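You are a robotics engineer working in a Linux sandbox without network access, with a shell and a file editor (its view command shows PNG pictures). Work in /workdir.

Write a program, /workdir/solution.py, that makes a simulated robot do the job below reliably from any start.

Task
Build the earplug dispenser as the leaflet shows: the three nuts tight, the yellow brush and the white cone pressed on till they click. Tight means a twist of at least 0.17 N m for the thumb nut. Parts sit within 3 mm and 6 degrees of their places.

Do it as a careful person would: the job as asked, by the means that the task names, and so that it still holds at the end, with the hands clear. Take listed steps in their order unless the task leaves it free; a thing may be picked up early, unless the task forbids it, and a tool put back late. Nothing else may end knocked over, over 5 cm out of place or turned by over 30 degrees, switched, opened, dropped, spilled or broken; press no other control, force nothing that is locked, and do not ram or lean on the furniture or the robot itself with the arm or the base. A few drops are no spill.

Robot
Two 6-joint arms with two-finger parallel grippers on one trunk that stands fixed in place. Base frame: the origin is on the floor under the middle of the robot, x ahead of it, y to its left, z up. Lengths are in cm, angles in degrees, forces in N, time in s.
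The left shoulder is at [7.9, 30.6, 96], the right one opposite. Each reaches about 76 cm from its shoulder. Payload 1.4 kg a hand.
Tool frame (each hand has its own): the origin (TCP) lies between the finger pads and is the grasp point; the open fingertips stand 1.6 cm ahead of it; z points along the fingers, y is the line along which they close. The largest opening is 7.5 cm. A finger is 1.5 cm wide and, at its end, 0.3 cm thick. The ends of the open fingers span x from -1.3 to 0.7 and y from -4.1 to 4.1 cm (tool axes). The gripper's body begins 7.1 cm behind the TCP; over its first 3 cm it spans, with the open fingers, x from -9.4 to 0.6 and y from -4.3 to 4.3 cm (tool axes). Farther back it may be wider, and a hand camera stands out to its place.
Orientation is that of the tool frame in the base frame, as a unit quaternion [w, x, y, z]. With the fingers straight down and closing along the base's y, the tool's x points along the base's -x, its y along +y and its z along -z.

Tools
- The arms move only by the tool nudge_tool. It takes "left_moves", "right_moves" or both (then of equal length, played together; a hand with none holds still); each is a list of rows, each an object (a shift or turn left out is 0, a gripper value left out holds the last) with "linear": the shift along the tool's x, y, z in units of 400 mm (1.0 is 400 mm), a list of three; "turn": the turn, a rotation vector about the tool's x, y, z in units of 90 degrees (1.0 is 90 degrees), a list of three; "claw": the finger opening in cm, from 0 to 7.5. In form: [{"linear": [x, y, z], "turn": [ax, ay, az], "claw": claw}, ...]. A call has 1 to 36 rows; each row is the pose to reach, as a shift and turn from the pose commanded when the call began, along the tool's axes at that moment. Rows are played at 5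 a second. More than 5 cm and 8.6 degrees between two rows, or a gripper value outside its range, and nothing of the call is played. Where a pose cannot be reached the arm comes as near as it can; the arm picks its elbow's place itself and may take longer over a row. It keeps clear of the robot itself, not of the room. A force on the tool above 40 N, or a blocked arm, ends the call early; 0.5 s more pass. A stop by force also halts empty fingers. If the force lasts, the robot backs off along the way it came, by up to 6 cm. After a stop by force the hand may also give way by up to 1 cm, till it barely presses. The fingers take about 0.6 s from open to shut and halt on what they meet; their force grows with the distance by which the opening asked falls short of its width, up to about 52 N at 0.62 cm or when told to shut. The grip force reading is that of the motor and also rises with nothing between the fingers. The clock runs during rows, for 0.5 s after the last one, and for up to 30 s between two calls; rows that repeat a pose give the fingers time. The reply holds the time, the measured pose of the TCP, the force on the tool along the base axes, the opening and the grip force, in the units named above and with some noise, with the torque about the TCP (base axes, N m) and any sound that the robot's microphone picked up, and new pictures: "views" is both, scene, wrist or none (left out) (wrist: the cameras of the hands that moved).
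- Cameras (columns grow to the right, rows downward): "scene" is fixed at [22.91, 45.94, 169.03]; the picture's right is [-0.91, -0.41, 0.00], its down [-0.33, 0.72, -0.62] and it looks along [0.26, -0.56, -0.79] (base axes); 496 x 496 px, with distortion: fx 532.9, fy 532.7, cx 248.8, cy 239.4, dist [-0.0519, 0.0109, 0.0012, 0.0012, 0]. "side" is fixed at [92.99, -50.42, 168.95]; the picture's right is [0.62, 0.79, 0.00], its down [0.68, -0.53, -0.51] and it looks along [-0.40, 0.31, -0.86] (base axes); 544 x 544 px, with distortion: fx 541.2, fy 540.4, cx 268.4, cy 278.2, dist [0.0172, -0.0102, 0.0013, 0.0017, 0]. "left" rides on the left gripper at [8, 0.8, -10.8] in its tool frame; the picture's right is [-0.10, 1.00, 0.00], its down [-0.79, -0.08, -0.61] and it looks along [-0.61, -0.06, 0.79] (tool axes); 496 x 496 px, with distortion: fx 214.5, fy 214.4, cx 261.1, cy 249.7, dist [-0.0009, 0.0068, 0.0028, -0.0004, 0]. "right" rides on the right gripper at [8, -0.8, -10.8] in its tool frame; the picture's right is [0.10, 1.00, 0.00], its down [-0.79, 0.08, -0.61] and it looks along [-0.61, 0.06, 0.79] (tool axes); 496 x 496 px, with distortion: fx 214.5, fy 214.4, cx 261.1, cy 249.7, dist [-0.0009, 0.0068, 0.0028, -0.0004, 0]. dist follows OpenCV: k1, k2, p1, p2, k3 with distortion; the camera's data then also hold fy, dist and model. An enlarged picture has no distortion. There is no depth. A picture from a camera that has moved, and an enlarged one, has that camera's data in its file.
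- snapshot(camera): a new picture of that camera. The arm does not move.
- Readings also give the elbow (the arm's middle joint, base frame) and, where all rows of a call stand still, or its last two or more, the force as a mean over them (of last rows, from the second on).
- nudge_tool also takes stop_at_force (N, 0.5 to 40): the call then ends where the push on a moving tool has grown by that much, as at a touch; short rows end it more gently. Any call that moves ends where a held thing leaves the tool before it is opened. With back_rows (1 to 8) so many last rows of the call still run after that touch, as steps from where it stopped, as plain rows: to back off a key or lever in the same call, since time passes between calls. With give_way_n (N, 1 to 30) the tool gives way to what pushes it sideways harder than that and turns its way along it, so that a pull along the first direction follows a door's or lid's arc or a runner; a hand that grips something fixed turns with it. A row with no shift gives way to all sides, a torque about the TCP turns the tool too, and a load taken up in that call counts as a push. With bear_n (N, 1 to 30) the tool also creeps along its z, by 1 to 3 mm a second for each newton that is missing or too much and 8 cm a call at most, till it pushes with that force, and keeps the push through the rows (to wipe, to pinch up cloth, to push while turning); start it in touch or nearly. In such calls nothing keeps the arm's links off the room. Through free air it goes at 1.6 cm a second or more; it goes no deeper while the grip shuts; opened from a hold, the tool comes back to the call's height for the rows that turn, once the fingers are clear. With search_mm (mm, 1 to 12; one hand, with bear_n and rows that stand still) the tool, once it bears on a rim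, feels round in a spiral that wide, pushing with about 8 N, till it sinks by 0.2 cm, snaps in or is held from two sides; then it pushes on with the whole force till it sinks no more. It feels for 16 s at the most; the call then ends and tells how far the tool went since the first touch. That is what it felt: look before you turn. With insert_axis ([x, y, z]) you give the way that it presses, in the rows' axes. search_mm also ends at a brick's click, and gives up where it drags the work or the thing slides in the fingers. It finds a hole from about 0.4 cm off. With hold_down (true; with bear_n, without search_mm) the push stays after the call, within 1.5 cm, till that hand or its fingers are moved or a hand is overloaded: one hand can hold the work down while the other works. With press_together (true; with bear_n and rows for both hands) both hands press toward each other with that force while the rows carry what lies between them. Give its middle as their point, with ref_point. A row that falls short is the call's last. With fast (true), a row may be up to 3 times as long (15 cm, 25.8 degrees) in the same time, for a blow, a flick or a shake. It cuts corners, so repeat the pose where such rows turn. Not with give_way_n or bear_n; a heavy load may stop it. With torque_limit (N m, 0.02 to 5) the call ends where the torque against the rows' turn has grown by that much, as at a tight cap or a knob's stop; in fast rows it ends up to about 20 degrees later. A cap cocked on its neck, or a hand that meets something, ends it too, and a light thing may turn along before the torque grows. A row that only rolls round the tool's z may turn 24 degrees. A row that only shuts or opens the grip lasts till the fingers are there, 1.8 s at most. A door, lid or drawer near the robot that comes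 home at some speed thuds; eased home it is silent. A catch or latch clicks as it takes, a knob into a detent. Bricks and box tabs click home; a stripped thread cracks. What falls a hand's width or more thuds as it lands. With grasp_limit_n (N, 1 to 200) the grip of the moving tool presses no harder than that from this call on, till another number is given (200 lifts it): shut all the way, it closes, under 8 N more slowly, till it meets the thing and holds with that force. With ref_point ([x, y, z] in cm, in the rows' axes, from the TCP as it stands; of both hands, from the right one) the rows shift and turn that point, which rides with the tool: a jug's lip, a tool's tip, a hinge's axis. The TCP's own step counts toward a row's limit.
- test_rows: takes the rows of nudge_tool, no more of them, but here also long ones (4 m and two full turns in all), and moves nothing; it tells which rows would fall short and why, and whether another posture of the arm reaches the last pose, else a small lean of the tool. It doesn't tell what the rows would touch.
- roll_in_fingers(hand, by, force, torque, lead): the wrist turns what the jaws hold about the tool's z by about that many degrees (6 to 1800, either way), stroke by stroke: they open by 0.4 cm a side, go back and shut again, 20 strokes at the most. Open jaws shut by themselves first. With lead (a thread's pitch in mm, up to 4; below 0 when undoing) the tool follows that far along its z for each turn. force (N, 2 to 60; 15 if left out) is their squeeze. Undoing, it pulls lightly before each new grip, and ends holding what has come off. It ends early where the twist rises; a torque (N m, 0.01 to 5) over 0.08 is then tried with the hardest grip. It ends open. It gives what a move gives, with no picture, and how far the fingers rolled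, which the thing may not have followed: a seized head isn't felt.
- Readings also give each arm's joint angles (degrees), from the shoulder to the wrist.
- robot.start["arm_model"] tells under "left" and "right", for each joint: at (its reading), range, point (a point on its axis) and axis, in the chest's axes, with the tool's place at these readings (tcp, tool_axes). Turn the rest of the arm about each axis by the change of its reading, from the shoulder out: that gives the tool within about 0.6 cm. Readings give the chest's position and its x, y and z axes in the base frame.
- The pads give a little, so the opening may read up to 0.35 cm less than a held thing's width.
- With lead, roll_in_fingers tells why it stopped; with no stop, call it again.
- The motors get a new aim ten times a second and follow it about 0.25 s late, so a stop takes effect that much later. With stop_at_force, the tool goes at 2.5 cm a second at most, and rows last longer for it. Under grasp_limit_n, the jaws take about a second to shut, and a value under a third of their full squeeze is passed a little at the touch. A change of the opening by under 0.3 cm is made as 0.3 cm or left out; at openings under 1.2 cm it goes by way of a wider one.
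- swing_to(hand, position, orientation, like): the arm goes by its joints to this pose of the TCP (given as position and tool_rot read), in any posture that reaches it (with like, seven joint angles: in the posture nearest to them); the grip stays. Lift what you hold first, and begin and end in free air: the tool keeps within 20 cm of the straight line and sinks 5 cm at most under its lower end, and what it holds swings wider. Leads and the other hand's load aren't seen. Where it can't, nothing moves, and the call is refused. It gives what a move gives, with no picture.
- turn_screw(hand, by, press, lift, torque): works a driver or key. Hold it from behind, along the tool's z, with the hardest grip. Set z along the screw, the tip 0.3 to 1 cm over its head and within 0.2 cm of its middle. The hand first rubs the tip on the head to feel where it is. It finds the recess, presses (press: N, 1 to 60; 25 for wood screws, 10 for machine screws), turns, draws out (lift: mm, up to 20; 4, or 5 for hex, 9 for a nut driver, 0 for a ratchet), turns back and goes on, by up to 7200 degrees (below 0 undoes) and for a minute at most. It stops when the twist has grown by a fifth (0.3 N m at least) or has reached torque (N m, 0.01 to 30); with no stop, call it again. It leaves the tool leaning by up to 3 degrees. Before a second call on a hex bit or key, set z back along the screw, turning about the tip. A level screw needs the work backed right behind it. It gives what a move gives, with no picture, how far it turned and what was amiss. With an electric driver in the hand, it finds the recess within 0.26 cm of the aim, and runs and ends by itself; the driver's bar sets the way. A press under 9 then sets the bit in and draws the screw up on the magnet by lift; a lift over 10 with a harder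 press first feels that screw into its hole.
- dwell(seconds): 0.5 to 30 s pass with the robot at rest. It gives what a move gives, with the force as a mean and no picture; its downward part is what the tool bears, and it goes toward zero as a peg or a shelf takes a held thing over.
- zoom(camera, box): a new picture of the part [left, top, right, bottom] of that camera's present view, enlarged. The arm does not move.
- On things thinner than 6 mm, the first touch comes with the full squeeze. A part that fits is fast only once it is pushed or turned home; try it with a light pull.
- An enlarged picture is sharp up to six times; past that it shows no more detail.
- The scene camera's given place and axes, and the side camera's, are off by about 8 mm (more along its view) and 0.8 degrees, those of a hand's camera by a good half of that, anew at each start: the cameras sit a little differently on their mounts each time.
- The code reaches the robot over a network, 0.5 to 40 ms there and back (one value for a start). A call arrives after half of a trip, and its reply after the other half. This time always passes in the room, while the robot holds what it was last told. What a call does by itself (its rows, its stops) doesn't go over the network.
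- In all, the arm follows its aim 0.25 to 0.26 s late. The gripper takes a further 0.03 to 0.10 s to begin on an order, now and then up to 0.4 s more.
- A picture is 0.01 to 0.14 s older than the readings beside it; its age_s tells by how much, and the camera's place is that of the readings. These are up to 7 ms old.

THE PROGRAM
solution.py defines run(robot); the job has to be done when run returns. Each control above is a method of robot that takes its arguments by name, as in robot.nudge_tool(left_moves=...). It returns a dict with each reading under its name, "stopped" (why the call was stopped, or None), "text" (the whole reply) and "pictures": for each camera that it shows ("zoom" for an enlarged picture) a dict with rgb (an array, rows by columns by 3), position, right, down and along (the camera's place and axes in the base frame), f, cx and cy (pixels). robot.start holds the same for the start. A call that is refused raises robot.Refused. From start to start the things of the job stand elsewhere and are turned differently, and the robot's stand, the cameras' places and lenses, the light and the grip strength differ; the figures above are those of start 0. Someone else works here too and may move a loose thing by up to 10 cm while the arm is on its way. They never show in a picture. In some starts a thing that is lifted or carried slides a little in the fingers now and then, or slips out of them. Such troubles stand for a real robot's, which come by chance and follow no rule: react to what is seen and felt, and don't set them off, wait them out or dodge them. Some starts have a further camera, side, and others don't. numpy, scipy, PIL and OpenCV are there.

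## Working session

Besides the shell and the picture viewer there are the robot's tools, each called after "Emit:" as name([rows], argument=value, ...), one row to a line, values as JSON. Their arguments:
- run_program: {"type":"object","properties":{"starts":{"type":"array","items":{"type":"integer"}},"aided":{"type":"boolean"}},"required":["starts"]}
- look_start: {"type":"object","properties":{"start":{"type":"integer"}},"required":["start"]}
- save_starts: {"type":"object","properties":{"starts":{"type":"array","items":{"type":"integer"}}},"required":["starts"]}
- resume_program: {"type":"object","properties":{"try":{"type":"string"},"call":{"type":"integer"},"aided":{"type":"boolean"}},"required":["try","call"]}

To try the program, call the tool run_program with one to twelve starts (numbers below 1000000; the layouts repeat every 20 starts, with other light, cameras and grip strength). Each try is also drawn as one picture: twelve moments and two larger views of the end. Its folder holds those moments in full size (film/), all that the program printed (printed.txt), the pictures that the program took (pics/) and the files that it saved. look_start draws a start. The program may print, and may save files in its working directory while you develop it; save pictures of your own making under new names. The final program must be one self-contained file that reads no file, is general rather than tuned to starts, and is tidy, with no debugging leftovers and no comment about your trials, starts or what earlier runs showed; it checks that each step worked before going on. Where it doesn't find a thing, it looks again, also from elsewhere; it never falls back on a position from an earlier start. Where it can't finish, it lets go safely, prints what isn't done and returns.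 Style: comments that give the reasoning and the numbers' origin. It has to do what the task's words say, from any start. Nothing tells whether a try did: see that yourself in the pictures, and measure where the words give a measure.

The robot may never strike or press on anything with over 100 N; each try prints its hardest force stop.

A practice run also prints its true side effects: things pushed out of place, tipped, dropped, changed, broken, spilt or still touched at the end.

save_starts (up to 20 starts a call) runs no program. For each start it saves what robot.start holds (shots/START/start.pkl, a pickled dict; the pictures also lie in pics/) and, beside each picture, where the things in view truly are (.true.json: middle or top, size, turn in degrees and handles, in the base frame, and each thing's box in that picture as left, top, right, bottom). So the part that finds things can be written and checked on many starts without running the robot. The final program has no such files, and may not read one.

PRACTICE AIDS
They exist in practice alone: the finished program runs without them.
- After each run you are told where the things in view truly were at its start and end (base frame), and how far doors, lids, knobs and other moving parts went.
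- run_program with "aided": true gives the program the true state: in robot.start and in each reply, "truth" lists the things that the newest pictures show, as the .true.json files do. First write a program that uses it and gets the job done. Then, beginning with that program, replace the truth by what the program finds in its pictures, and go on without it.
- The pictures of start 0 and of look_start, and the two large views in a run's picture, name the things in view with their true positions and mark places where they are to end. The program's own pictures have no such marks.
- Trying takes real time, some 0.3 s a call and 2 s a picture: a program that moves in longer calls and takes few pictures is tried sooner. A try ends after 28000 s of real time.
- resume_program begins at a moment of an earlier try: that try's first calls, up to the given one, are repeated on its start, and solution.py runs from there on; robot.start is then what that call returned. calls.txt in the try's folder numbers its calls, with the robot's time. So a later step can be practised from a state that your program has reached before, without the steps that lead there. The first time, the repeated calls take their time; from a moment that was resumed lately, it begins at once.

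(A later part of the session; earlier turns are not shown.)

```bash
cd /workdir && cat src/j_build.py; cat dev/common.py dev/main.py dev/build.py dev/show.py dev/odd.py dev/ck.py dev/rec.py
```

```text
# ---------------------------------------------------------------- fastening

TIGHT = 0.33  # N m: about twice what the task asks, since the reading is good to some hundredths only
SEATED = np.diag(1 / np.array([0.3, 0.3, 0.25, 3, 3, 8]))  # how well the open fingers must stand round a nut


class Fastening(Handling):
    """Screwing nuts down and pressing clips home."""

    def nut_height(self, arm, nut, sweep):
        """Look at a nut on its rod. Gives its height above its seat."""
        seat = inv(self.base.T) @ nut.T
        self.travel(arm, raised(self.base.T @ sweep[len(sweep) // 2], seat[2, 3] - NUT_SEAT + 2), 4.4)
        views = self.look(arm, [extent(nut, 1)], drift=0.2)
        seen = Part(NUT, nut.T)
        share = locate([(views[1], seen)], Free([seen], doubt((0.04, 0.04, 0.2), 0.5)),
                       [body for body in self.bodies if body is not nut], tries=2)
        note("nut", share, seen.T[2, 3], difference(self.base.T, np.eye(4)), views=views, bodies=[seen])
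        if share < 0.3:
            raise Trouble("a nut is not on its rod")
        nut.T[2, 3] = seen.T[2, 3]
        return max(nut.T[2, 3] - NUT_SEAT, 0)

    def turns(self, arm, nut, degrees):
        """Joint angles that centre the jaws on a nut and carry them round it, clockwise, by each of these angles."""
        hand, axis = arm.hand, pose(nut.middle)
        hand = moved(hand, hand[:3, 1] * (hand[:3, 1] @ (nut.middle - hand[:3, 3])))
        return arm.solve(np.array([axis @ pose(R=rot(-UP * a)) @ inv(axis) @ hand for a in degrees]))[0]

    def tighten(self, arm, nut, span, idle):
        """One stroke in small steps with the hardest grip. Tells whether the nut is tight.

        A seated nut takes about 0.015 N m more for each degree. idle is what the torque reads as a free nut turns."""
        arm.claw(0, 1, grasp_limit_n=200)
        done, twists = 0, [0, 0.1]
        path = self.turns(arm, nut, range(span + 1))
        while done < span and abs(arm.opening - NUT.width) < 0.4:
            step = min(15 if twists[-1] < 0.06 else 8 if twists[-1] < 0.17 else 4, span - done)
            way, aims = arm.lead(path[done + step:done:-4][::-1])
            twists.append(arm.send(aims, None, way)[arm.side + "_wrist_torque"][2] - idle)
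            done += step
            if twists[-1] > TIGHT and twists[-2] > TIGHT - 0.1:
                break
        note("tighten", done, np.array(twists[2:]), arm.opening)
        arm.send([arm.rest(arm.q)])
        return twists[-1] > TIGHT - 0.03 and twists[-2] > TIGHT - 0.1

    def screw_down(self, nut):
        """Run a nut down its thread with light strokes, which slip where it seats, and tighten it."""
        seat = moved(nut.T, UP * (NUT_SEAT - nut.T[2, 3]))
        relief = self.relief(nut)
        arm, (worth, sweep) = max(((arm, widest_sweep(arm, seat, relief)) for arm in self.arms), key=lambda way: way[1][0])
        sweep, span = inv(self.base.T) @ sweep, 5 * (len(sweep) - 1)
        readings, snug, unseen = [0.08], False, np.inf
        for _ in range(int(2 * 360 * THREAD / PITCH / span)):
            back = sweep[::-1]
            if unseen > 6:
                height, unseen, back = self.nut_height(arm, nut, sweep), 0, sweep[len(sweep) // 2::-1]
            # On the way back the fingertips stay beside the nut's head, but over the collar's wall.
            first = raised(self.base.T @ sweep[0], height)
            path = arm.solve(np.r_[raised(self.base.T @ back, max(height, 0.6)), [first]])[0]
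            way, aims = arm.lead(paced(np.r_[[arm.angles], path], 4.1))
            arm.send([arm.aim] + aims + [aims[-1]] * 2 + [arm.rest(way[-1])],
                     [max(arm.opening, 3.1)] * 3 + [4] * (len(aims) - 3) + [3.3] * 4, way[:-4], grasp_limit_n=200)
            unseen += 1
            if arm.settle(first, PAD, SEATED, 3) > 2.2:
                unseen = np.inf
            elif snug or height < 0.01:
                if self.tighten(arm, nut, span, np.median(readings)):
                    arm.claw(3.1, 1)
                    if self.nut_height(arm, nut, sweep) > 0.35:
                        raise Trouble("a nut jams above its seat")
                    nut.T[2, 3] = NUT_SEAT
                    return
                snug = False
            else:
                count = span // 8 + 1
                way, aims = arm.lead(self.turns(arm, nut, span * np.r_[np.arange(0.5, count), count] / count))
                reply = arm.send([arm.aim] + aims, NUT.width - 0.2, way)
                readings.append(reply[arm.side + "_wrist_torque"][2])
                note("stroke", height, arm.opening, reply[arm.side + "_grip_force"], readings[-1])
                snug = height < 0.35 and readings[-1] > np.median(readings) + 0.055
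                if reply[arm.side + "_grip_force"] > 4:
                    height = max(height - PITCH * span / 360, 0)
                    nut.T[2, 3] = NUT_SEAT + height
                else:
                    unseen = np.inf
            if unseen > 6:
                arm.claw(3.1, 1)
        raise Trouble("a nut does not get tight")

    def press_home(self, arm):
        """Press the held part straight down, each time harder, till it clicks. Push fits take 24 N at most.

        The pushes are short: the soft wrist trails them so far that a lasting one counts as a blocked arm."""
        for force in (14, 20, 26, 26, 31, 36):
            if not arm.clicked:
                light, hard = [arm.rest(arm.q) + arm.effort(arm.q, -f * UP) for f in (3, force)]
                reply = arm.send(np.linspace(light, hard, 4)[[0, 1, 2, 3, 3, 2, 1, 0]])
                note("press", force, arm.held.T[:3, 3], reply[arm.side + "_ft_force"], extra(reply))
        if not arm.clicked:
            raise Trouble(f"the {arm.held.name} does not click")

    def confirm(self, arm, part, place):
        """Check by a look that a part which was let go sits at its place, and count it as built."""
        kind = part.kind
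        spin = rotvec(self.base.T[:3, :3].T @ part.T[:3, :3])[2]
        R = self.base.T[:3, :3] @ rot(UP * (kind.spins * round(spin / kind.spins) if kind.keyed else spin))
        home = inv(self.base.T) @ pose(apply(self.base.T, place), R)
        for again in (False, True):
            part.T = self.base.T @ home
            if again:
                self.travel(arm, self.lookout(arm, extent(part), ((19, 24), (55, 45, 65), (-25, 25, 0), [12]), part)[1], 7)
            views = self.look(arm, [extent(part, 0.7)], drift=0.1)
            free = Free([part], unspun(doubt((0.1, 0.1, 0.2 + kind.fall / 2), 2.5 / kind.size), part), pose(part.middle))
            share = locate(list(product(views, [part])), free, self.bodies, tries=3)
            miss = difference(free.T, free.start)
            sight = unit(part.middle - views[0].camera.T[:3, 3])
            if sight[2] < -0.6 and miss[2] < 0:  # it can't be under its place; from above it may only look so
                miss[:3] -= sight * miss[2] / sight[2]
            note("confirm", kind.name, share, miss, views=views, bodies=self.bodies)
            if (share > 0.3 and norm(miss[:2]) < 0.35 and miss[2] < (0.4 if kind is NUT else 0.2)
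                    and np.abs(miss[3:]).max() < max(5, 12 / kind.size)):
                part.T = self.base.T @ home
                self.loose.remove(part)
                self.built.append(part)
                return
        raise (Trouble if share > 0.4 else Gone)(f"the {kind.name} does not sit at its place")


# ---------------------------------------------------------------- the whole job

class Job(Fastening):
    """The leaflet's steps in their order. A step that goes wrong is begun anew."""

    leg = None

    def carry(self, leg, place):
        """Do one leg. Tells whether its part is now at its place."""
        self.leg = leg = self.take(leg)
        arm, part = leg.arm, leg.part
        if not leg.last:
            self.set_down(arm, leg.goal)
            return False
        goal = self.insert(leg, place)
        if part.kind in (BRUSH, CONE):
            self.press_home(arm)
        else:
            self.lower(arm, goal)
        self.let_go(arm)
        self.confirm(arm, part, place)
        return True

    def withdraw(self):
        """Open fingers that clasp something, and raise the hands that are at work."""
        for arm in self.arms:
            arm.held = None
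            if arm.reply[arm.side + "_grip_force"] > 4:
                arm.claw(arm.opening + 0.8)
            if not parked(arm):
                arm.line(raised(arm.hand, 4))

    def recover(self, trouble):
        """Free the hand, putting what it holds back where it was taken, and find anew what is gone."""
        leg = self.leg
        if leg and leg.arm.held and not isinstance(trouble, Gone):
            self.set_down(leg.arm, leg.start)
        else:
            self.withdraw()
        if not self.sure:
            self.seek_base()
        if isinstance(trouble, Gone) and leg.part in self.loose:
            self.seek(leg.part)

    def persist(self, tries, step, *arguments):
        """Do a step, recovering and beginning it anew where it goes wrong."""
        trouble = None
        for _ in range(tries):
            try:
                if trouble:
                    self.recover(trouble)
                return step(*arguments)
            except Trouble as new:
                note("TROUBLE", new)
                trouble = new
        raise trouble

    def bring(self, kind, place, spoilt, surveys):
        """Bring a part of this kind to a place in the dispenser. Gives that part, or None if it is nowhere to be found."""
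        for _ in range(5):
            while surveys and not any(part.kind is kind for part in self.loose):
                self.survey([kind], surveys.pop(0))
            parts = [part for part in self.loose if part.kind is kind]
            if not parts:
                return None
            self.leg = plan(self, parts, place, spoilt)
            note("LEG", kind.name, self.leg.arm.side, self.leg.cost, self.leg.last, self.leg.arm.reply["clock"])
            if np.isinf(self.leg.cost):
                raise Gone(f"the {kind.name} can't be reached")
            try:
                if self.carry(self.leg, place):
                    return self.leg.part
            except Trouble:
                spoilt.append(self.leg.grasp)
                raise
        raise Trouble(f"no grasp suits the {kind.name}")

    def build(self, steps):
        """Do the steps, taking each off the list when it is done."""
        for arm in self.arms[::-1]:
            self.persist(3, self.seat_camera, arm)
        self.persist(3, self.survey, SCATTERED)
        self.go_on(steps)

    def go_on(self, steps):
        while steps:
            kind, place = steps[0]
            save(self)
            part = self.persist(8, self.bring, kind, np.array(place), [], [-14, 14, 0])
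            if not part:
                raise Trouble(f"the {kind.name} is nowhere to be found")
            if kind is NUT and SCREW:
                save(self)
                self.persist(3, self.screw_down, part)
            steps.pop(0)

    def leave(self):
        """Put down what is still held, and take both hands away."""
        self.recover(None)
        for arm in self.arms:
            if not parked(arm):
                self.travel(arm, PARKED[arm.side])


def run(robot):
    steps = [(kind, place) for kind in KINDS for place in kind.places]
    try:
        job = Job(robot)
        try:
            job.build(steps)
        finally:
            job.persist(3, job.leave)
    except Trouble as trouble:
        print(f"Stopped: {trouble}.")
    print("Not done: " + ", ".join(kind.name for kind, _ in steps) + "." if steps else "The dispenser is built.")
KN={k.name:k for k in KINDS}
def save(B):
    """checkpoint for resume_program, keyed by the call number"""
    d={'arms':[{k:v for k,v in vars(A).items() if k not in('robot','held','reply','lens')}|{'held':B.loose.index(A.held) if A.held else None,'lens':{**A.lens,'rgb':[0]*496},'reply':{**A.reply,'pictures':None}} for A in B.arms],
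       'loose':[(p.name,p.T) for p in B.loose],'built':[(p.name,p.T) for p in B.built]}
    pickle.dump(d,open('ck_%d.pkl'%NOTE['robot'].n,'wb')); note('SAVED', 'real %.0f'%(time.time()-NOTE['t0']))
NOTE['t0']=time.time()
def restore(robot,f,cls):
    d=pickle.load(open(f,'rb')); B=cls.__new__(cls); B.robot=robot; B.sure=True
    B.fixed=[Body(n,sh,np.eye(4)) for n,sh in(("board", BOARD), ("holders", HOLDERS), ("pegs", PEGS))]
    B.base=Body('base',BASE,dict(d['built']).get('base',np.eye(4)))
    B.loose=[Part(KN[n],T) for n,T in d['loose']]; B.built=[B.base]+[Part(KN[n],T) for n,T in d['built'] if n!='base']; B.arms=[]
    for a in d['arms']:
        A=Arm.__new__(Arm); A.drag,A.bias=np.zeros((2,6)); vars(A).update(a); A.robot=robot; A.held=None if a['held'] is None else B.loose[a['held']]; B.arms.append(A)
    return B
def extra(r): return [l for l in r['text'].split('\n') if not l.startswith(('clock','left_','right_','chest','right joints','left joints'))]
SCREW=False
def main(robot):
    real_run(robot)
"""build.py [main.py] : src/*.py (+ dev recorder + main) -> solution.py"""
import glob,sys
s=''.join(open(f).read() for f in sorted(glob.glob('/workdir/src/*.py')))
if len(sys.argv)>1:
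    s+='\n\n'+open('/workdir/dev/note.py').read()+open('/workdir/dev/rec.py').read()
    for m in sys.argv[1:]: s+='\n\n'+open(m).read()
open('/workdir/solution.py','w').write(s); compile(s,'solution.py','exec'); print(len(s.splitlines()),'lines')
"""show.py run tag first last [step] : overlays of noted views -> /tmp/a.png ; joints(run,a,b,side)"""
from load import *
from close1 import notes
SH={k.name:k.shape for k in KINDS}|{'board':BOARD,'base':BASE,'holders':HOLDERS,'pegs':PEGS}
def rd(r): return glob.glob('/workdir/runs/'+r.replace('/','_start'))[0]
def joints(run,a,b,side='right'):
    A=Arm.__new__(Arm); A.side=side; q0=None
    for i,(n,k,r) in enumerate(records(rd(run))):
        if a<=i<=b and n!='zoom':
            q=A.motor_angles(r); print(i,n[:5],len(k.get(side+'_moves',[])),q if q0 is None else q-q0,r[side+'_position'],r[side+'_ft_force'],r[side+'_gripper_width'],r['stopped'] or ''); q0=q
def noted(run,tags,a,b):
    d=rd(run); R=records(d); out=[]
    for n,tag,k,T,H,B in notes(d):
        if a<=n<=b and tag in tags.split(','):
            side=R[n][1]['camera']; w=[r[side+'_gripper_width'] for _,_,r in R[:n] if side+'_gripper_width' in r][-1]
            cam=Camera(T,[Body('f',fingers(w),H),Body('p',PALM,H)])
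            out.append((n,[View(decode(R[i][2])['pictures']['zoom'],cam) for i in range(n-k+1,n+1)],[Body(m,SH[m],t) for m,t in B]))
    return out
if __name__=='__main__':
    a=sys.argv
    if a[2] in('right','left'): joints(a[1],int(a[3]),int(a[4]),a[2])
    else:
        N=noted(a[1],a[2],int(a[3]),int(a[4]))[::int(a[5]) if len(a)>5 else 1]; I=[(n,overlay(v,B,v.camera.blockers)) for n,V,B in N for v in V][:12]
        mont([i for n,i in I],'/tmp/a.png',min(len(I),3 if len(I)<7 else 4),labels=[n for n,i in I],size=496 if len(I)<7 else 400)
import re,glob,sys,numpy as np
num=lambda s:[float(x) for x in re.findall(r'-?\d+\.?\d*',s)]
for f in sorted(glob.glob('/workdir/runs/%s_start*/log.txt'%sys.argv[1])):
    print('==',f.split('/')[-2]); name='';att=0;prev=''
    for l in open(f):
        w=l.split(); l=l.strip()
        if len(w)<2: continue
        if w[1]=='LEG':
            if att>1: print('  attempts',w[0],name,att)
            name=' '.join(w[2:4]); att=0
        if w[1]=='sink' and prev!='sink': att+=1
        if w[1]=='held':
            v=num(l)
            if max(v[1:3])<.45 or np.abs(v[4:7]).max()>.35 or np.abs(v[7:]).max()>5: print(' ',l)
        if w[1]=='refit' and num(l)[1]<.45: print(' ',l)
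        if w[1]=='look' and (num(l)[2]<.4 or num(l)[3]>6): print(' ',l)
        if w[1]=='confirm':
            v=num(l)
            if v[1]<.45 or np.hypot(*v[2:4])>.25 or abs(v[4])>.15 or np.abs(v[5:]).max()>3: print(' ',l)
        if w[1]=='settle' and num(l)[2]>2: print(' ',l,name)
        if w[1]=='took' and np.abs(num(l)[3:6]).max()>.2: print(' ',l)
        if w[1]=='press' and ('snap' in l or num(l)[1]>26): print('  press',name,w[2])
        if w[1]=='found' and num(l)[1]<.38: print(' ',l)
        prev=w[1]
from load import *
import time
exec(open('/workdir/dev/common.py').read())
def ck(run,n):
    import glob
    return restore(None,glob.glob('/workdir/runs/'+run.replace('/','_start'))[0]+'/ck_%d.pkl'%n,Job)
import pickle, sys, time, traceback
np.set_printoptions(precision=2, suppress=True, linewidth=200)
class Recorder:
    def __init__(s, robot):
        s.robot, s.f, s.n = robot, open('rec.pkl', 'wb'), 0
        s.start, s.Refused = robot.start, robot.Refused
        s.real = {}
        s.put('start', {}, robot.start)
    def put(s, name, kw, r):
        r = dict(r)
        r['pictures'] = {k: {**p, 'rgb': cv2.imencode('.png', p['rgb'])[1]} for k, p in (r.get('pictures') or {}).items()}
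        pickle.dump((name, kw, r), s.f); s.f.flush()
    def __getattr__(s, name):
        def call(**kw):
            t = time.time(); r = getattr(s.robot, name)(**kw); s.n += 1
            e = s.real.setdefault(name, [0, 0]); e[0] += 1; e[1] += time.time() - t
            s.put(name, kw, {**r, 'real': time.time() - t}); return r
        return call
real_run = run
def run(robot):
    out = sys.stdout; sys.stdout = open('log.txt', 'w', buffering=1); t = time.time(); R = Recorder(robot); msg = ''; NOTE['robot'] = R
    try: msg = main(R) or ''
    except Exception: msg = traceback.format_exc()[-600:]; traceback.print_exc(file=sys.stdout)
    sys.stdout = out
    print(msg, 'real %.0f' % (time.time() - t), {k: (v[0], round(v[1])) for k, v in R.real.items()})
```

```bash
cd /workdir && grep -n "LEG\|TROUBLE\|STOP" runs/029_start149/log.txt | tail -40 | cut -c1-330; echo; awk '$1>=495 && $1<=515' runs/029_start149/log.txt | cut -c1-330
```

```text
24:78 LEG cup right 0.01 True 107.50
59:131 LEG long sleeve right 0.01 True 186.30
85:162 LEG long sleeve right 0.00 True 244.50
110:188 LEG long sleeve right 1.07 True 291.90
137:226 LEG axle plate right 0.02 True 362.40
162:257 LEG short sleeve right 0.04 True 405.10
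187:291 LEG short sleeve right 0.11 True 460.80
211:317 LEG short sleeve right 2.26 True 505.10
236:346 LEG glide ring right 0.90 True 559.10
261:381 LEG wheel right 0.10 True 616.30
285:407 LEG collar plate right 0.02 True 658.60
312:441 LEG thumb nut right 0.03 True 705.10
337:471 LEG thumb nut right 0.17 True 756.40
363:505 LEG thumb nut right 1.90 True 813.60
364:506 STOP ["right hand out of reach, approached as far as the arm can: row 10 (row 10: the arm would meet the robot's body; short by 1.4 cm and 1.0 degrees)"]
365:507 TROUBLE the right arm fell short
366:508 LEG thumb nut right 3.40 True 822.20
367:509 STOP ["right hand out of reach, approached as far as the arm can: row 5 (row 5: the arm would meet the robot's body; short by 1.6 cm and 1.0 degrees)"]
368:510 TROUBLE the right arm fell short
369:511 LEG thumb nut right 3.82 True 828.20
370:512 STOP ["right hand out of reach, approached as far as the arm can: row 5 (row 5: the arm would meet the robot's body; short by 1.5 cm and 0.0 degrees)"]
371:513 TROUBLE the right arm fell short
372:514 LEG thumb nut right 4.95 True 834.30
373:515 STOP ["right hand out of reach, approached as far as the arm can: row 5 (row 5: the arm would meet the robot's body; short by 1.7 cm and 0.0 degrees)"]
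374:516 TROUBLE the right arm fell short
375:517 LEG thumb nut right 5.46 True 845.50
376:518 STOP ["right hand out of reach, approached as far as the arm can: row 5 (row 5: the arm would meet the robot's body; short by 1.4 cm and 0.0 degrees)"]
377:519 TROUBLE the right arm fell short
378:520 LEG thumb nut right 6.32 True 856.60
379:521 STOP ["right hand out of reach, approached as far as the arm can: row 5 (row 5: the arm would meet the robot's body; short by 1.6 cm and 0.0 degrees)"]
380:522 TROUBLE the right arm fell short
381:523 LEG thumb nut right 6.81 True 867.70
382:524 STOP ["right hand out of reach, approached as far as the arm can: row 5 (row 5: the arm would meet the robot's body; short by 1.7 cm and 0.0 degrees)"]
383:525 TROUBLE the right arm fell short
384:526 LEG thumb nut right 7.11 True 878.90
385:527 STOP ["right hand out of reach, approached as far as the arm can: row 5 (row 5: the arm would meet the robot's body; short by 1.5 cm and 1.0 degrees)"]
386:528 TROUBLE the right arm fell short

495 settle 4 1.29
495 sink [ 0.15 -0.02 0.58] [1.0, -0.1, -0.6]
496 sink [-0.07 -0.05 -0.3 ] [1.1, -1.0, -0.5]
497 sink [-0.11 -0.01 -0.44] [-2.9, -1.2, 1.1]
498 sink [-0.09 -0.02 -0.47] [-3.1, -1.9, 2.0]
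500 look right 0.55 0.52 3.27 [ 0.05 -0.02 0.07 -0.02 -0.18 -0.09]
500 held thumb nut 0.67 0.64 -0.01 [-0.05 0. -0.12] [0.22 0.37 0. ]
500 engaged [-0.02 -0.05 -0.37]
500 down 0.79 [-0.01 -0.02 0.79 -0.97 1.44 -1.78] [-3.1, -1.9, 2.0]
501 down 0.06 [ 0.19 0. 0.06 -0.12 -0.43 0.12] [2.4, 0.2, 0.6]
505 look right 0.53 0.53 1.00 [-0.06 -0.04 -0.03 0.03 -0. 0.28]
505 confirm thumb nut 0.74 [ 0.02 -0.02 0. 0.63 1.04 0. ]
505 SAVED real 2163
505 LEG thumb nut right 1.90 True 813.60
506 STOP ["right hand out of reach, approached as far as the arm can: row 10 (row 10: the arm would meet the robot's body; short by 1.4 cm and 1.0 degrees)"]
507 TROUBLE the right arm fell short
508 LEG thumb nut right 3.40 True 822.20
509 STOP ["right hand out of reach, approached as far as the arm can: row 5 (row 5: the arm would meet the robot's body; short by 1.6 cm and 1.0 degrees)"]
510 TROUBLE the right arm fell short
511 LEG thumb nut right 3.82 True 828.20
512 STOP ["right hand out of reach, approached as far as the arm can: row 5 (row 5: the arm would meet the robot's body; short by 1.5 cm and 0.0 degrees)"]
513 TROUBLE the right arm fell short
514 LEG thumb nut right 4.95 True 834.30
515 STOP ["right hand out of reach, approached as far as the arm can: row 5 (row 5: the arm would meet the robot's body; short by 1.7 cm and 0.0 degrees)"]
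```

```bash
cd /workdir && cat src/e_find.py
```

```text
# ---------------------------------------------------------------- finding the board

def find_board(views, bodies):
    """The world frame, as the robot's base frame has it, from the colours of the board and its big parts."""
    xs, ys = np.arange(*BOARD_X, 0.5) + 0.25, np.arange(*BOARD_Y, 0.5) + 0.25
    cells = np.stack(np.meshgrid(xs, ys, 0.3), -1)[:, :, 0]
    plan = np.zeros(cells.shape, np.float32) + COLOURS["board"]
    for body in bodies:
        if body.name in COLOURS:
            plan[body.distance(cells.reshape(-1, 3)).reshape(cells.shape[:2]) < 0.15] = COLOURS[body.name]

    def features(rgb):
        r, g, b = np.log(cv2.GaussianBlur(rgb.astype(np.float32), (0, 0), 2) + 10).transpose(2, 0, 1)
        return np.dstack([g / 2, r - g, g - b])

    plane = np.stack(np.meshgrid(np.arange(5, 100, 0.5), np.arange(-85, 85, 0.5), BOARD_HEIGHT), -1)[:, :, 0]
    found = []
    for yaw in range(-15, 16, 3):
        turned = pose(R=rot(UP * yaw))
        scores = sum(maximum_filter(cv2.matchTemplate(features(sample(v.rgb, v.project(apply(turned, plane))[0])),
                                                      features(plan), cv2.TM_CCOEFF_NORMED), 3).clip(0) ** 2 for v in views)
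        row, column = np.unravel_index(scores.argmax(), scores.shape)
        found.append((scores.max(), turned @ pose(plane[row, column] - (xs[0], ys[0], 0))))
    return max(found, key=lambda pair: pair[0])


# ---------------------------------------------------------------- finding loose parts
# Very many poses are scored at once against all views: by edges where the part would have
# them, and by its colour. The best are shaken, scored again and at last fitted.

_heights = np.linspace(-1, 1, 160)
SIGHTS = np.array([heading(137.508 * k) * np.sqrt(1 - z * z) + UP * z for k, z in enumerate(_heights)], np.float32)
LIKELY, CERTAIN = 0.28, 0.42  # scores; shadows and stray edges seldom reach the first
SEARCHED_X, SEARCHED_Y = (-24.5, 16), (-56, 56)


@lru_cache(None)
def templates(kind):
    """About the part's middle: points and tangents of its edges as seen along each of SIGHTS; points inside it.

    Half of the points run the way most edges do and half across, so that a pair of lines can't pass for a part."""
    rng, count, edges = np.random.default_rng(0), 24 if kind.size < 3 else 48, []
    for sight in SIGHTS:
        rows = seen_edges(kind.middle + 40 * sight, Part(kind, np.eye(4)))
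        runs = unit(np.cross(rows[:, 1], sight))
        along = np.abs(runs @ np.linalg.eigh(runs.T @ runs)[1][:, -1]) > 0.75
        edges.append(np.concatenate([half[np.linspace(0, len(half) - 1, count).astype(int)]
                                     for half in (rows[along], rows[~along])]))
    edges = np.array(edges)
    inner = rng.uniform(kind.shape.points.min(0), kind.shape.points.max(0), (2000, 3))
    inner = spaced(inner[kind.shape.distance(inner) < -0.1], 12)
    return [a.astype(np.float32) for a in (edges[:, :, 0] - kind.middle, edges[:, :, 1], inner - kind.middle)]


def tints(rgb):
    """Brightness, redness and yellowness, as logarithms."""
    r, g, b = np.moveaxis(np.log(rgb + np.float32(6)), -1, 0)
    return np.stack([g, r - g, g - b], -1)


def lookup(image, pixels, *layer):
    return image[(*layer, pixels[..., 1].astype(int).clip(0, image.shape[-2] - 1),
                  pixels[..., 0].astype(int).clip(0, image.shape[-1] - 1))]


def wood_tint(view):
    """The board's tint in a wide view. Colours are reckoned against it, which takes out the light and the camera."""
    pixels = view.project(np.array(list(product((-18.5, -16, -13.5, -11.5, 9.5), range(-36, 37, 2), [0]))))[0]
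    u, v = pixels[view.inside(pixels)].astype(int).T
    return np.median(tints(view.rgb[v, u] if len(u) else np.array([COLOURS["board"]])), 0).astype(np.float32)


def likeness(tint, kind):
    """From 0 to 1: how well each tint suits a kind."""
    beyond = np.maximum(kind.colour[:, 0] - tint, tint - kind.colour[:, 1]).clip(0) / np.float32([0.25, 0.08, 0.15])
    return np.exp(-(beyond ** 2).sum(-1))


class Scan:
    """A view made ready for the search: its tints, what the hand leaves open, and the edges that nothing known accounts for."""

    def __init__(self, view, distance, wood, known):
        self.view, self.scale = view, view.f / distance  # pixels for a cm
        self.tint = tints(cv2.resize(view.rgb, None, fx=0.5, fy=0.5, interpolation=cv2.INTER_AREA)) - wood
        self.open = np.zeros(view.size[::-1] // 8, np.uint8)
        self.open[2:-2, 2:-2] = 1
        for body in view.camera.blockers:
            for solid in body.shape.solids:
                pixels, depth = view.project(apply(body.T, solid.table[:, 0]))
                if (depth > 1).any():
                    cv2.fillConvexPoly(self.open, cv2.convexHull((pixels[depth > 1] / 8).astype(np.int32)), 0)
        # Parts stand on the pegs, whose edges then lie too near their own.
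        _, pixels, normals, depth = map(np.concatenate, zip(*[
            drawn(view, body.T, seen_edges(view.camera.T[:3, 3], body, known))
            for body in known if body.shape is not PEGS]))
        run = normals[:, ::-1] * (1, -1) * (0.3 * view.f / depth)[:, None]
        strokes = ((np.stack([pixels - run, pixels + run], 1) + 0.5) / 2).astype(np.int32)
        for k, layer in enumerate(view.sharp_edges):
            cv2.polylines(layer, strokes[(direction_bins(normals) - k + 1) % 8 < 3], False, 0, 2)


class Hunt:
    """The search for one kind of part in some scans, on the ground or on a deck so many cm above it."""

    def __init__(self, kind, scans, known, deck):
        self.kind, self.scans, self.known, self.deck = kind, scans, known, deck
        self.colour = {scan: likeness(scan.tint, kind) for scan in scans}

    def resting(self, places, rotations):
        """The places, raised or lowered till the part touches the ground."""
        corners = (self.kind.corners - self.kind.middle) @ rotations.transpose(0, 2, 1)
        return np.c_[places[:, :2], self.deck + (ground(corners + places[:, None]) - corners[..., 2]).max(1)]

    def evidence(self, places, rotations, slack):
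        """From 0 to 1: how well edges, which may be off by slack cm, and how well colour bear each pose out."""
        points, tangents, inner = templates(self.kind)
        sums = np.zeros((4, len(places)))
        for scan in self.scans:
            view, back = scan.view, inv(scan.view.camera.T)
            seen = np.flatnonzero(lookup(scan.open, view.project(places)[0] / 8))
            if not len(seen):
                continue
            f, centre = np.float32(view.f), (view.centre + 0.5).astype(np.float32)
            shrink = 2 * int(np.clip(round(slack * scan.scale / 1.7), 1, 8))
            p = apply(back, places[seen]).astype(np.float32)[:, None]
            R = (back[:3, :3] @ rotations[seen]).astype(np.float32)
            sight = ((p @ R)[:, 0] @ SIGHTS.T).argmin(1)
            R = np.ascontiguousarray(R.transpose(0, 2, 1))
            X, t, Y = points[sight] @ R + p, tangents[sight] @ R, inner @ R + p
            X = X[..., :2] / X[..., 2:]
            run = t[..., :2] - X * t[..., 2:]
            bins = (np.arctan2(run[..., 0], -run[..., 1]) * np.float32(8 / np.pi) + np.float32(8.5)).astype(int) & 7
            weight = np.minimum(f / 15 / norm(p[:, 0], axis=1), 1.5) ** 2
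            found = lookup(view.response(shrink), (centre + f * X) / shrink, bins)
            sums[:2, seen] += weight * found.reshape(len(seen), 2, -1).mean(2).T / 255
            sums[2, seen] += weight * lookup(self.colour[scan], (centre + f * Y[..., :2] / Y[..., 2:]) / 2).mean(1)
            sums[3, seen] += weight
        along, across = sums[:2] / (sums[3] + 0.25)
        return 2 * along * across / (along + across + 1e-9), np.minimum(0.3 + 1.2 * sums[2] / (sums[3] + 1e-9), 1)

    def guesses(self, cells, step):
        """Batches of poses in which the part could lie, wherever the scans show edges and its colour."""
        kind, blurred = self.kind, {}
        for scan in self.scans:
            blurred[scan] = (cv2.blur(scan.view.response(4).max(0), (int(kind.size * scan.scale / 1.7) | 1,) * 2) > 6,
                             cv2.blur(self.colour[scan], (int(kind.radius * scan.scale / 1.7) | 1,) * 2))
        leans = [t for t in (12, 30, 70) if t < 20 or kind.size < 2]
        for tilt in (*kind.rests, *leans):
            count = max(1, int(2 * np.pi * kind.size * np.sin(np.radians(tilt)) / (1.6 * step)))
            yaws = np.arange(0, 180 if kind.flips and tilt == 90 else 360, 360 / count)
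            rotations = np.array([rot(tilt * heading(yaw)) @ rot(UP * spin)
                                  for yaw in yaws for spin in range(0, kind.spins or 1, 8 if kind.keyed else 20)])
            spots = cells
            if tilt in leans:  # it can only lean on the board's edge
                spots = cells[within(cells, BOARD_X, BOARD_Y, kind.size) & ~within(cells, BOARD_X, BOARD_Y)]
            lowest = ((kind.corners - kind.middle) @ rotations[0, 2]).min()
            spots = spots + UP * (ground(spots) + self.deck - lowest)[:, None]
            sums = np.zeros((3, len(spots)))
            for scan, (busy, colour) in blurred.items():
                pixels = scan.view.project(spots)[0]
                sums += lookup(scan.open, pixels / 8) * np.array(
                    [lookup(busy, pixels / 4), lookup(colour, pixels / 2), np.ones(len(spots))])
            spots = spots[(sums[0] > 0.45 * sums[2]) & (sums[1] > 0.25 * sums[2])]
            for body in self.known:
                if body.shape is not PEGS:
                    spots = spots[body.distance(spots) > 0.25]
            for some in np.array_split(spots, len(spots) * len(rotations) // 3000 + 1):
                batch = np.tile(rotations, (len(some), 1, 1))
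                yield tilt, self.resting(np.repeat(some, len(rotations), 0), batch), batch

    def shaken(self, rows, step, leaning):
        """Places, rotations and scores of the best poses near some guesses."""
        kind, rng = self.kind, np.random.default_rng(0)
        places, rotations = rows[:, 1:4], rows[:, 4:].reshape(-1, 3, 3)
        for shake in step * np.array([0.8, 0.6, 0.45, 0.3, 0.2, 0.15]):
            noise = (rng.normal(size=(len(rows), 150, 6)) * shake * (np.arange(150) > 0)[:, None]).reshape(-1, 6)
            noise[:, 3:5] *= 1 if leaning else 0.1
            rotations = Rotation.from_rotvec(noise[:, 3:] / kind.size).as_matrix() @ np.repeat(rotations, 150, 0)
            places = np.repeat(places, 150, 0) + 0.7 * noise[:, :3]
            floor = self.resting(places, rotations)[:, 2]
            places[:, 2] = places[:, 2].clip(floor - 0.2, floor + (1 if kind is RING else 0.25))
            scores = np.multiply(*self.evidence(places, rotations, max(0.7 * shake, 0.08)))
            if leaning:
                corners = (kind.corners - kind.middle) @ rotations.transpose(0, 2, 1) + places[:, None]
                scores *= within(corners, BOARD_X, BOARD_Y, 0.3).any(1)
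            keep = scores.reshape(-1, 150).argmax(1) + 150 * np.arange(len(rows))
            places, rotations = places[keep], rotations[keep]
        return zip(places, rotations, scores[keep])

    def best(self, cells, count):
        """The likeliest parts over these cells of the table, with their scores."""
        kind, tops = self.kind, {}
        step = 0.2 + 0.07 * kind.size
        for tilt, places, rotations in self.guesses(cells, step):
            rows = np.c_[np.multiply(*self.evidence(places, rotations, 0.7 * step)), places, rotations.reshape(-1, 9)]
            rows, tops[tilt] = np.vstack([rows, *tops.get(tilt, [])]), []
            while len(rows) and len(tops[tilt]) < 2 * count:
                tops[tilt].append(rows[rows[:, 0].argmax()].copy())
                # A second guess close by is kept, as the first may have gone for the part's shadow.
                gaps = norm(rows[:, None, 1:4] - np.array(tops[tilt])[:, 1:4], axis=2)
                rows = rows[(gaps.min(1) > 1.2 * step) & ((gaps < 1.5 * kind.size).sum(1) < 2)]
        found = [guess for tilt, rows in tops.items() if rows
                 for guess in self.shaken(np.array(rows), step, tilt not in kind.rests)]
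        found.sort(key=lambda guess: -guess[2])
        return [self.rate(Part(kind, pose(p - R @ kind.middle, R))) for p, R, score in found[:5 * count] if score > 0.08]

    def rate(self, part):
        """Fit a part to the views. Gives its score and the part."""
        pairs = [(scan.view, part) for scan in self.scans if lookup(scan.open, scan.view.project(part.middle)[0] / 8)]
        near = [body for body in self.known if body.distance(part.middle[None])[0] < 3]
        spread = unspun(doubt((0.15, 0.15, 0.08), 4 / part.kind.size), part)
        share = fit(pairs, Free([part], spread, pose(part.middle)), near, (3, 2, 2))
        edges, colour = self.evidence(part.middle[None], part.T[None, :3, :3], 0.08)
        part.info = (share, edges[0], colour[0], len(pairs))
        return np.sqrt(share * edges[0]) * colour[0], part


def overlap(a, b):
    return (norm(a.middle - b.middle) < max(1.3, 1.5 * min(a.kind.radius, b.kind.radius))
            or any(y.distance(apply(x.T, templates(x.kind)[2] + x.kind.middle)).min() < -0.1 for x, y in ((a, b), (b, a))))


def distinct(offers):
    """Scores and parts, best first, without those that overlap a better one."""
    kept = []
    for score, part in sorted(offers, key=lambda offer: -offer[0]):
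        if not any(overlap(part, other) for _, other in kept):
            kept.append((score, part))
    return kept


def find_parts(kinds, scans, known, near=np.zeros(3), radius=np.inf, deck=0.0):
    """Scores and parts of these kinds, best first. What is certain is known in the hunt for the next kind."""
    offers = []
    for kind in kinds:
        step = 0.2 + 0.07 * kind.size
        cells = np.stack(np.meshgrid(np.arange(*SEARCHED_X, step), np.arange(*SEARCHED_Y, step), 0), -1).reshape(-1, 3)
        hunt = Hunt(kind, scans, known + [part for score, part in offers if score > CERTAIN], deck)
        offers = distinct(offers + hunt.best(cells[norm(cells[:, :2] - near[:2], axis=1) < radius], len(kind.places) + 3))
    return offers
```

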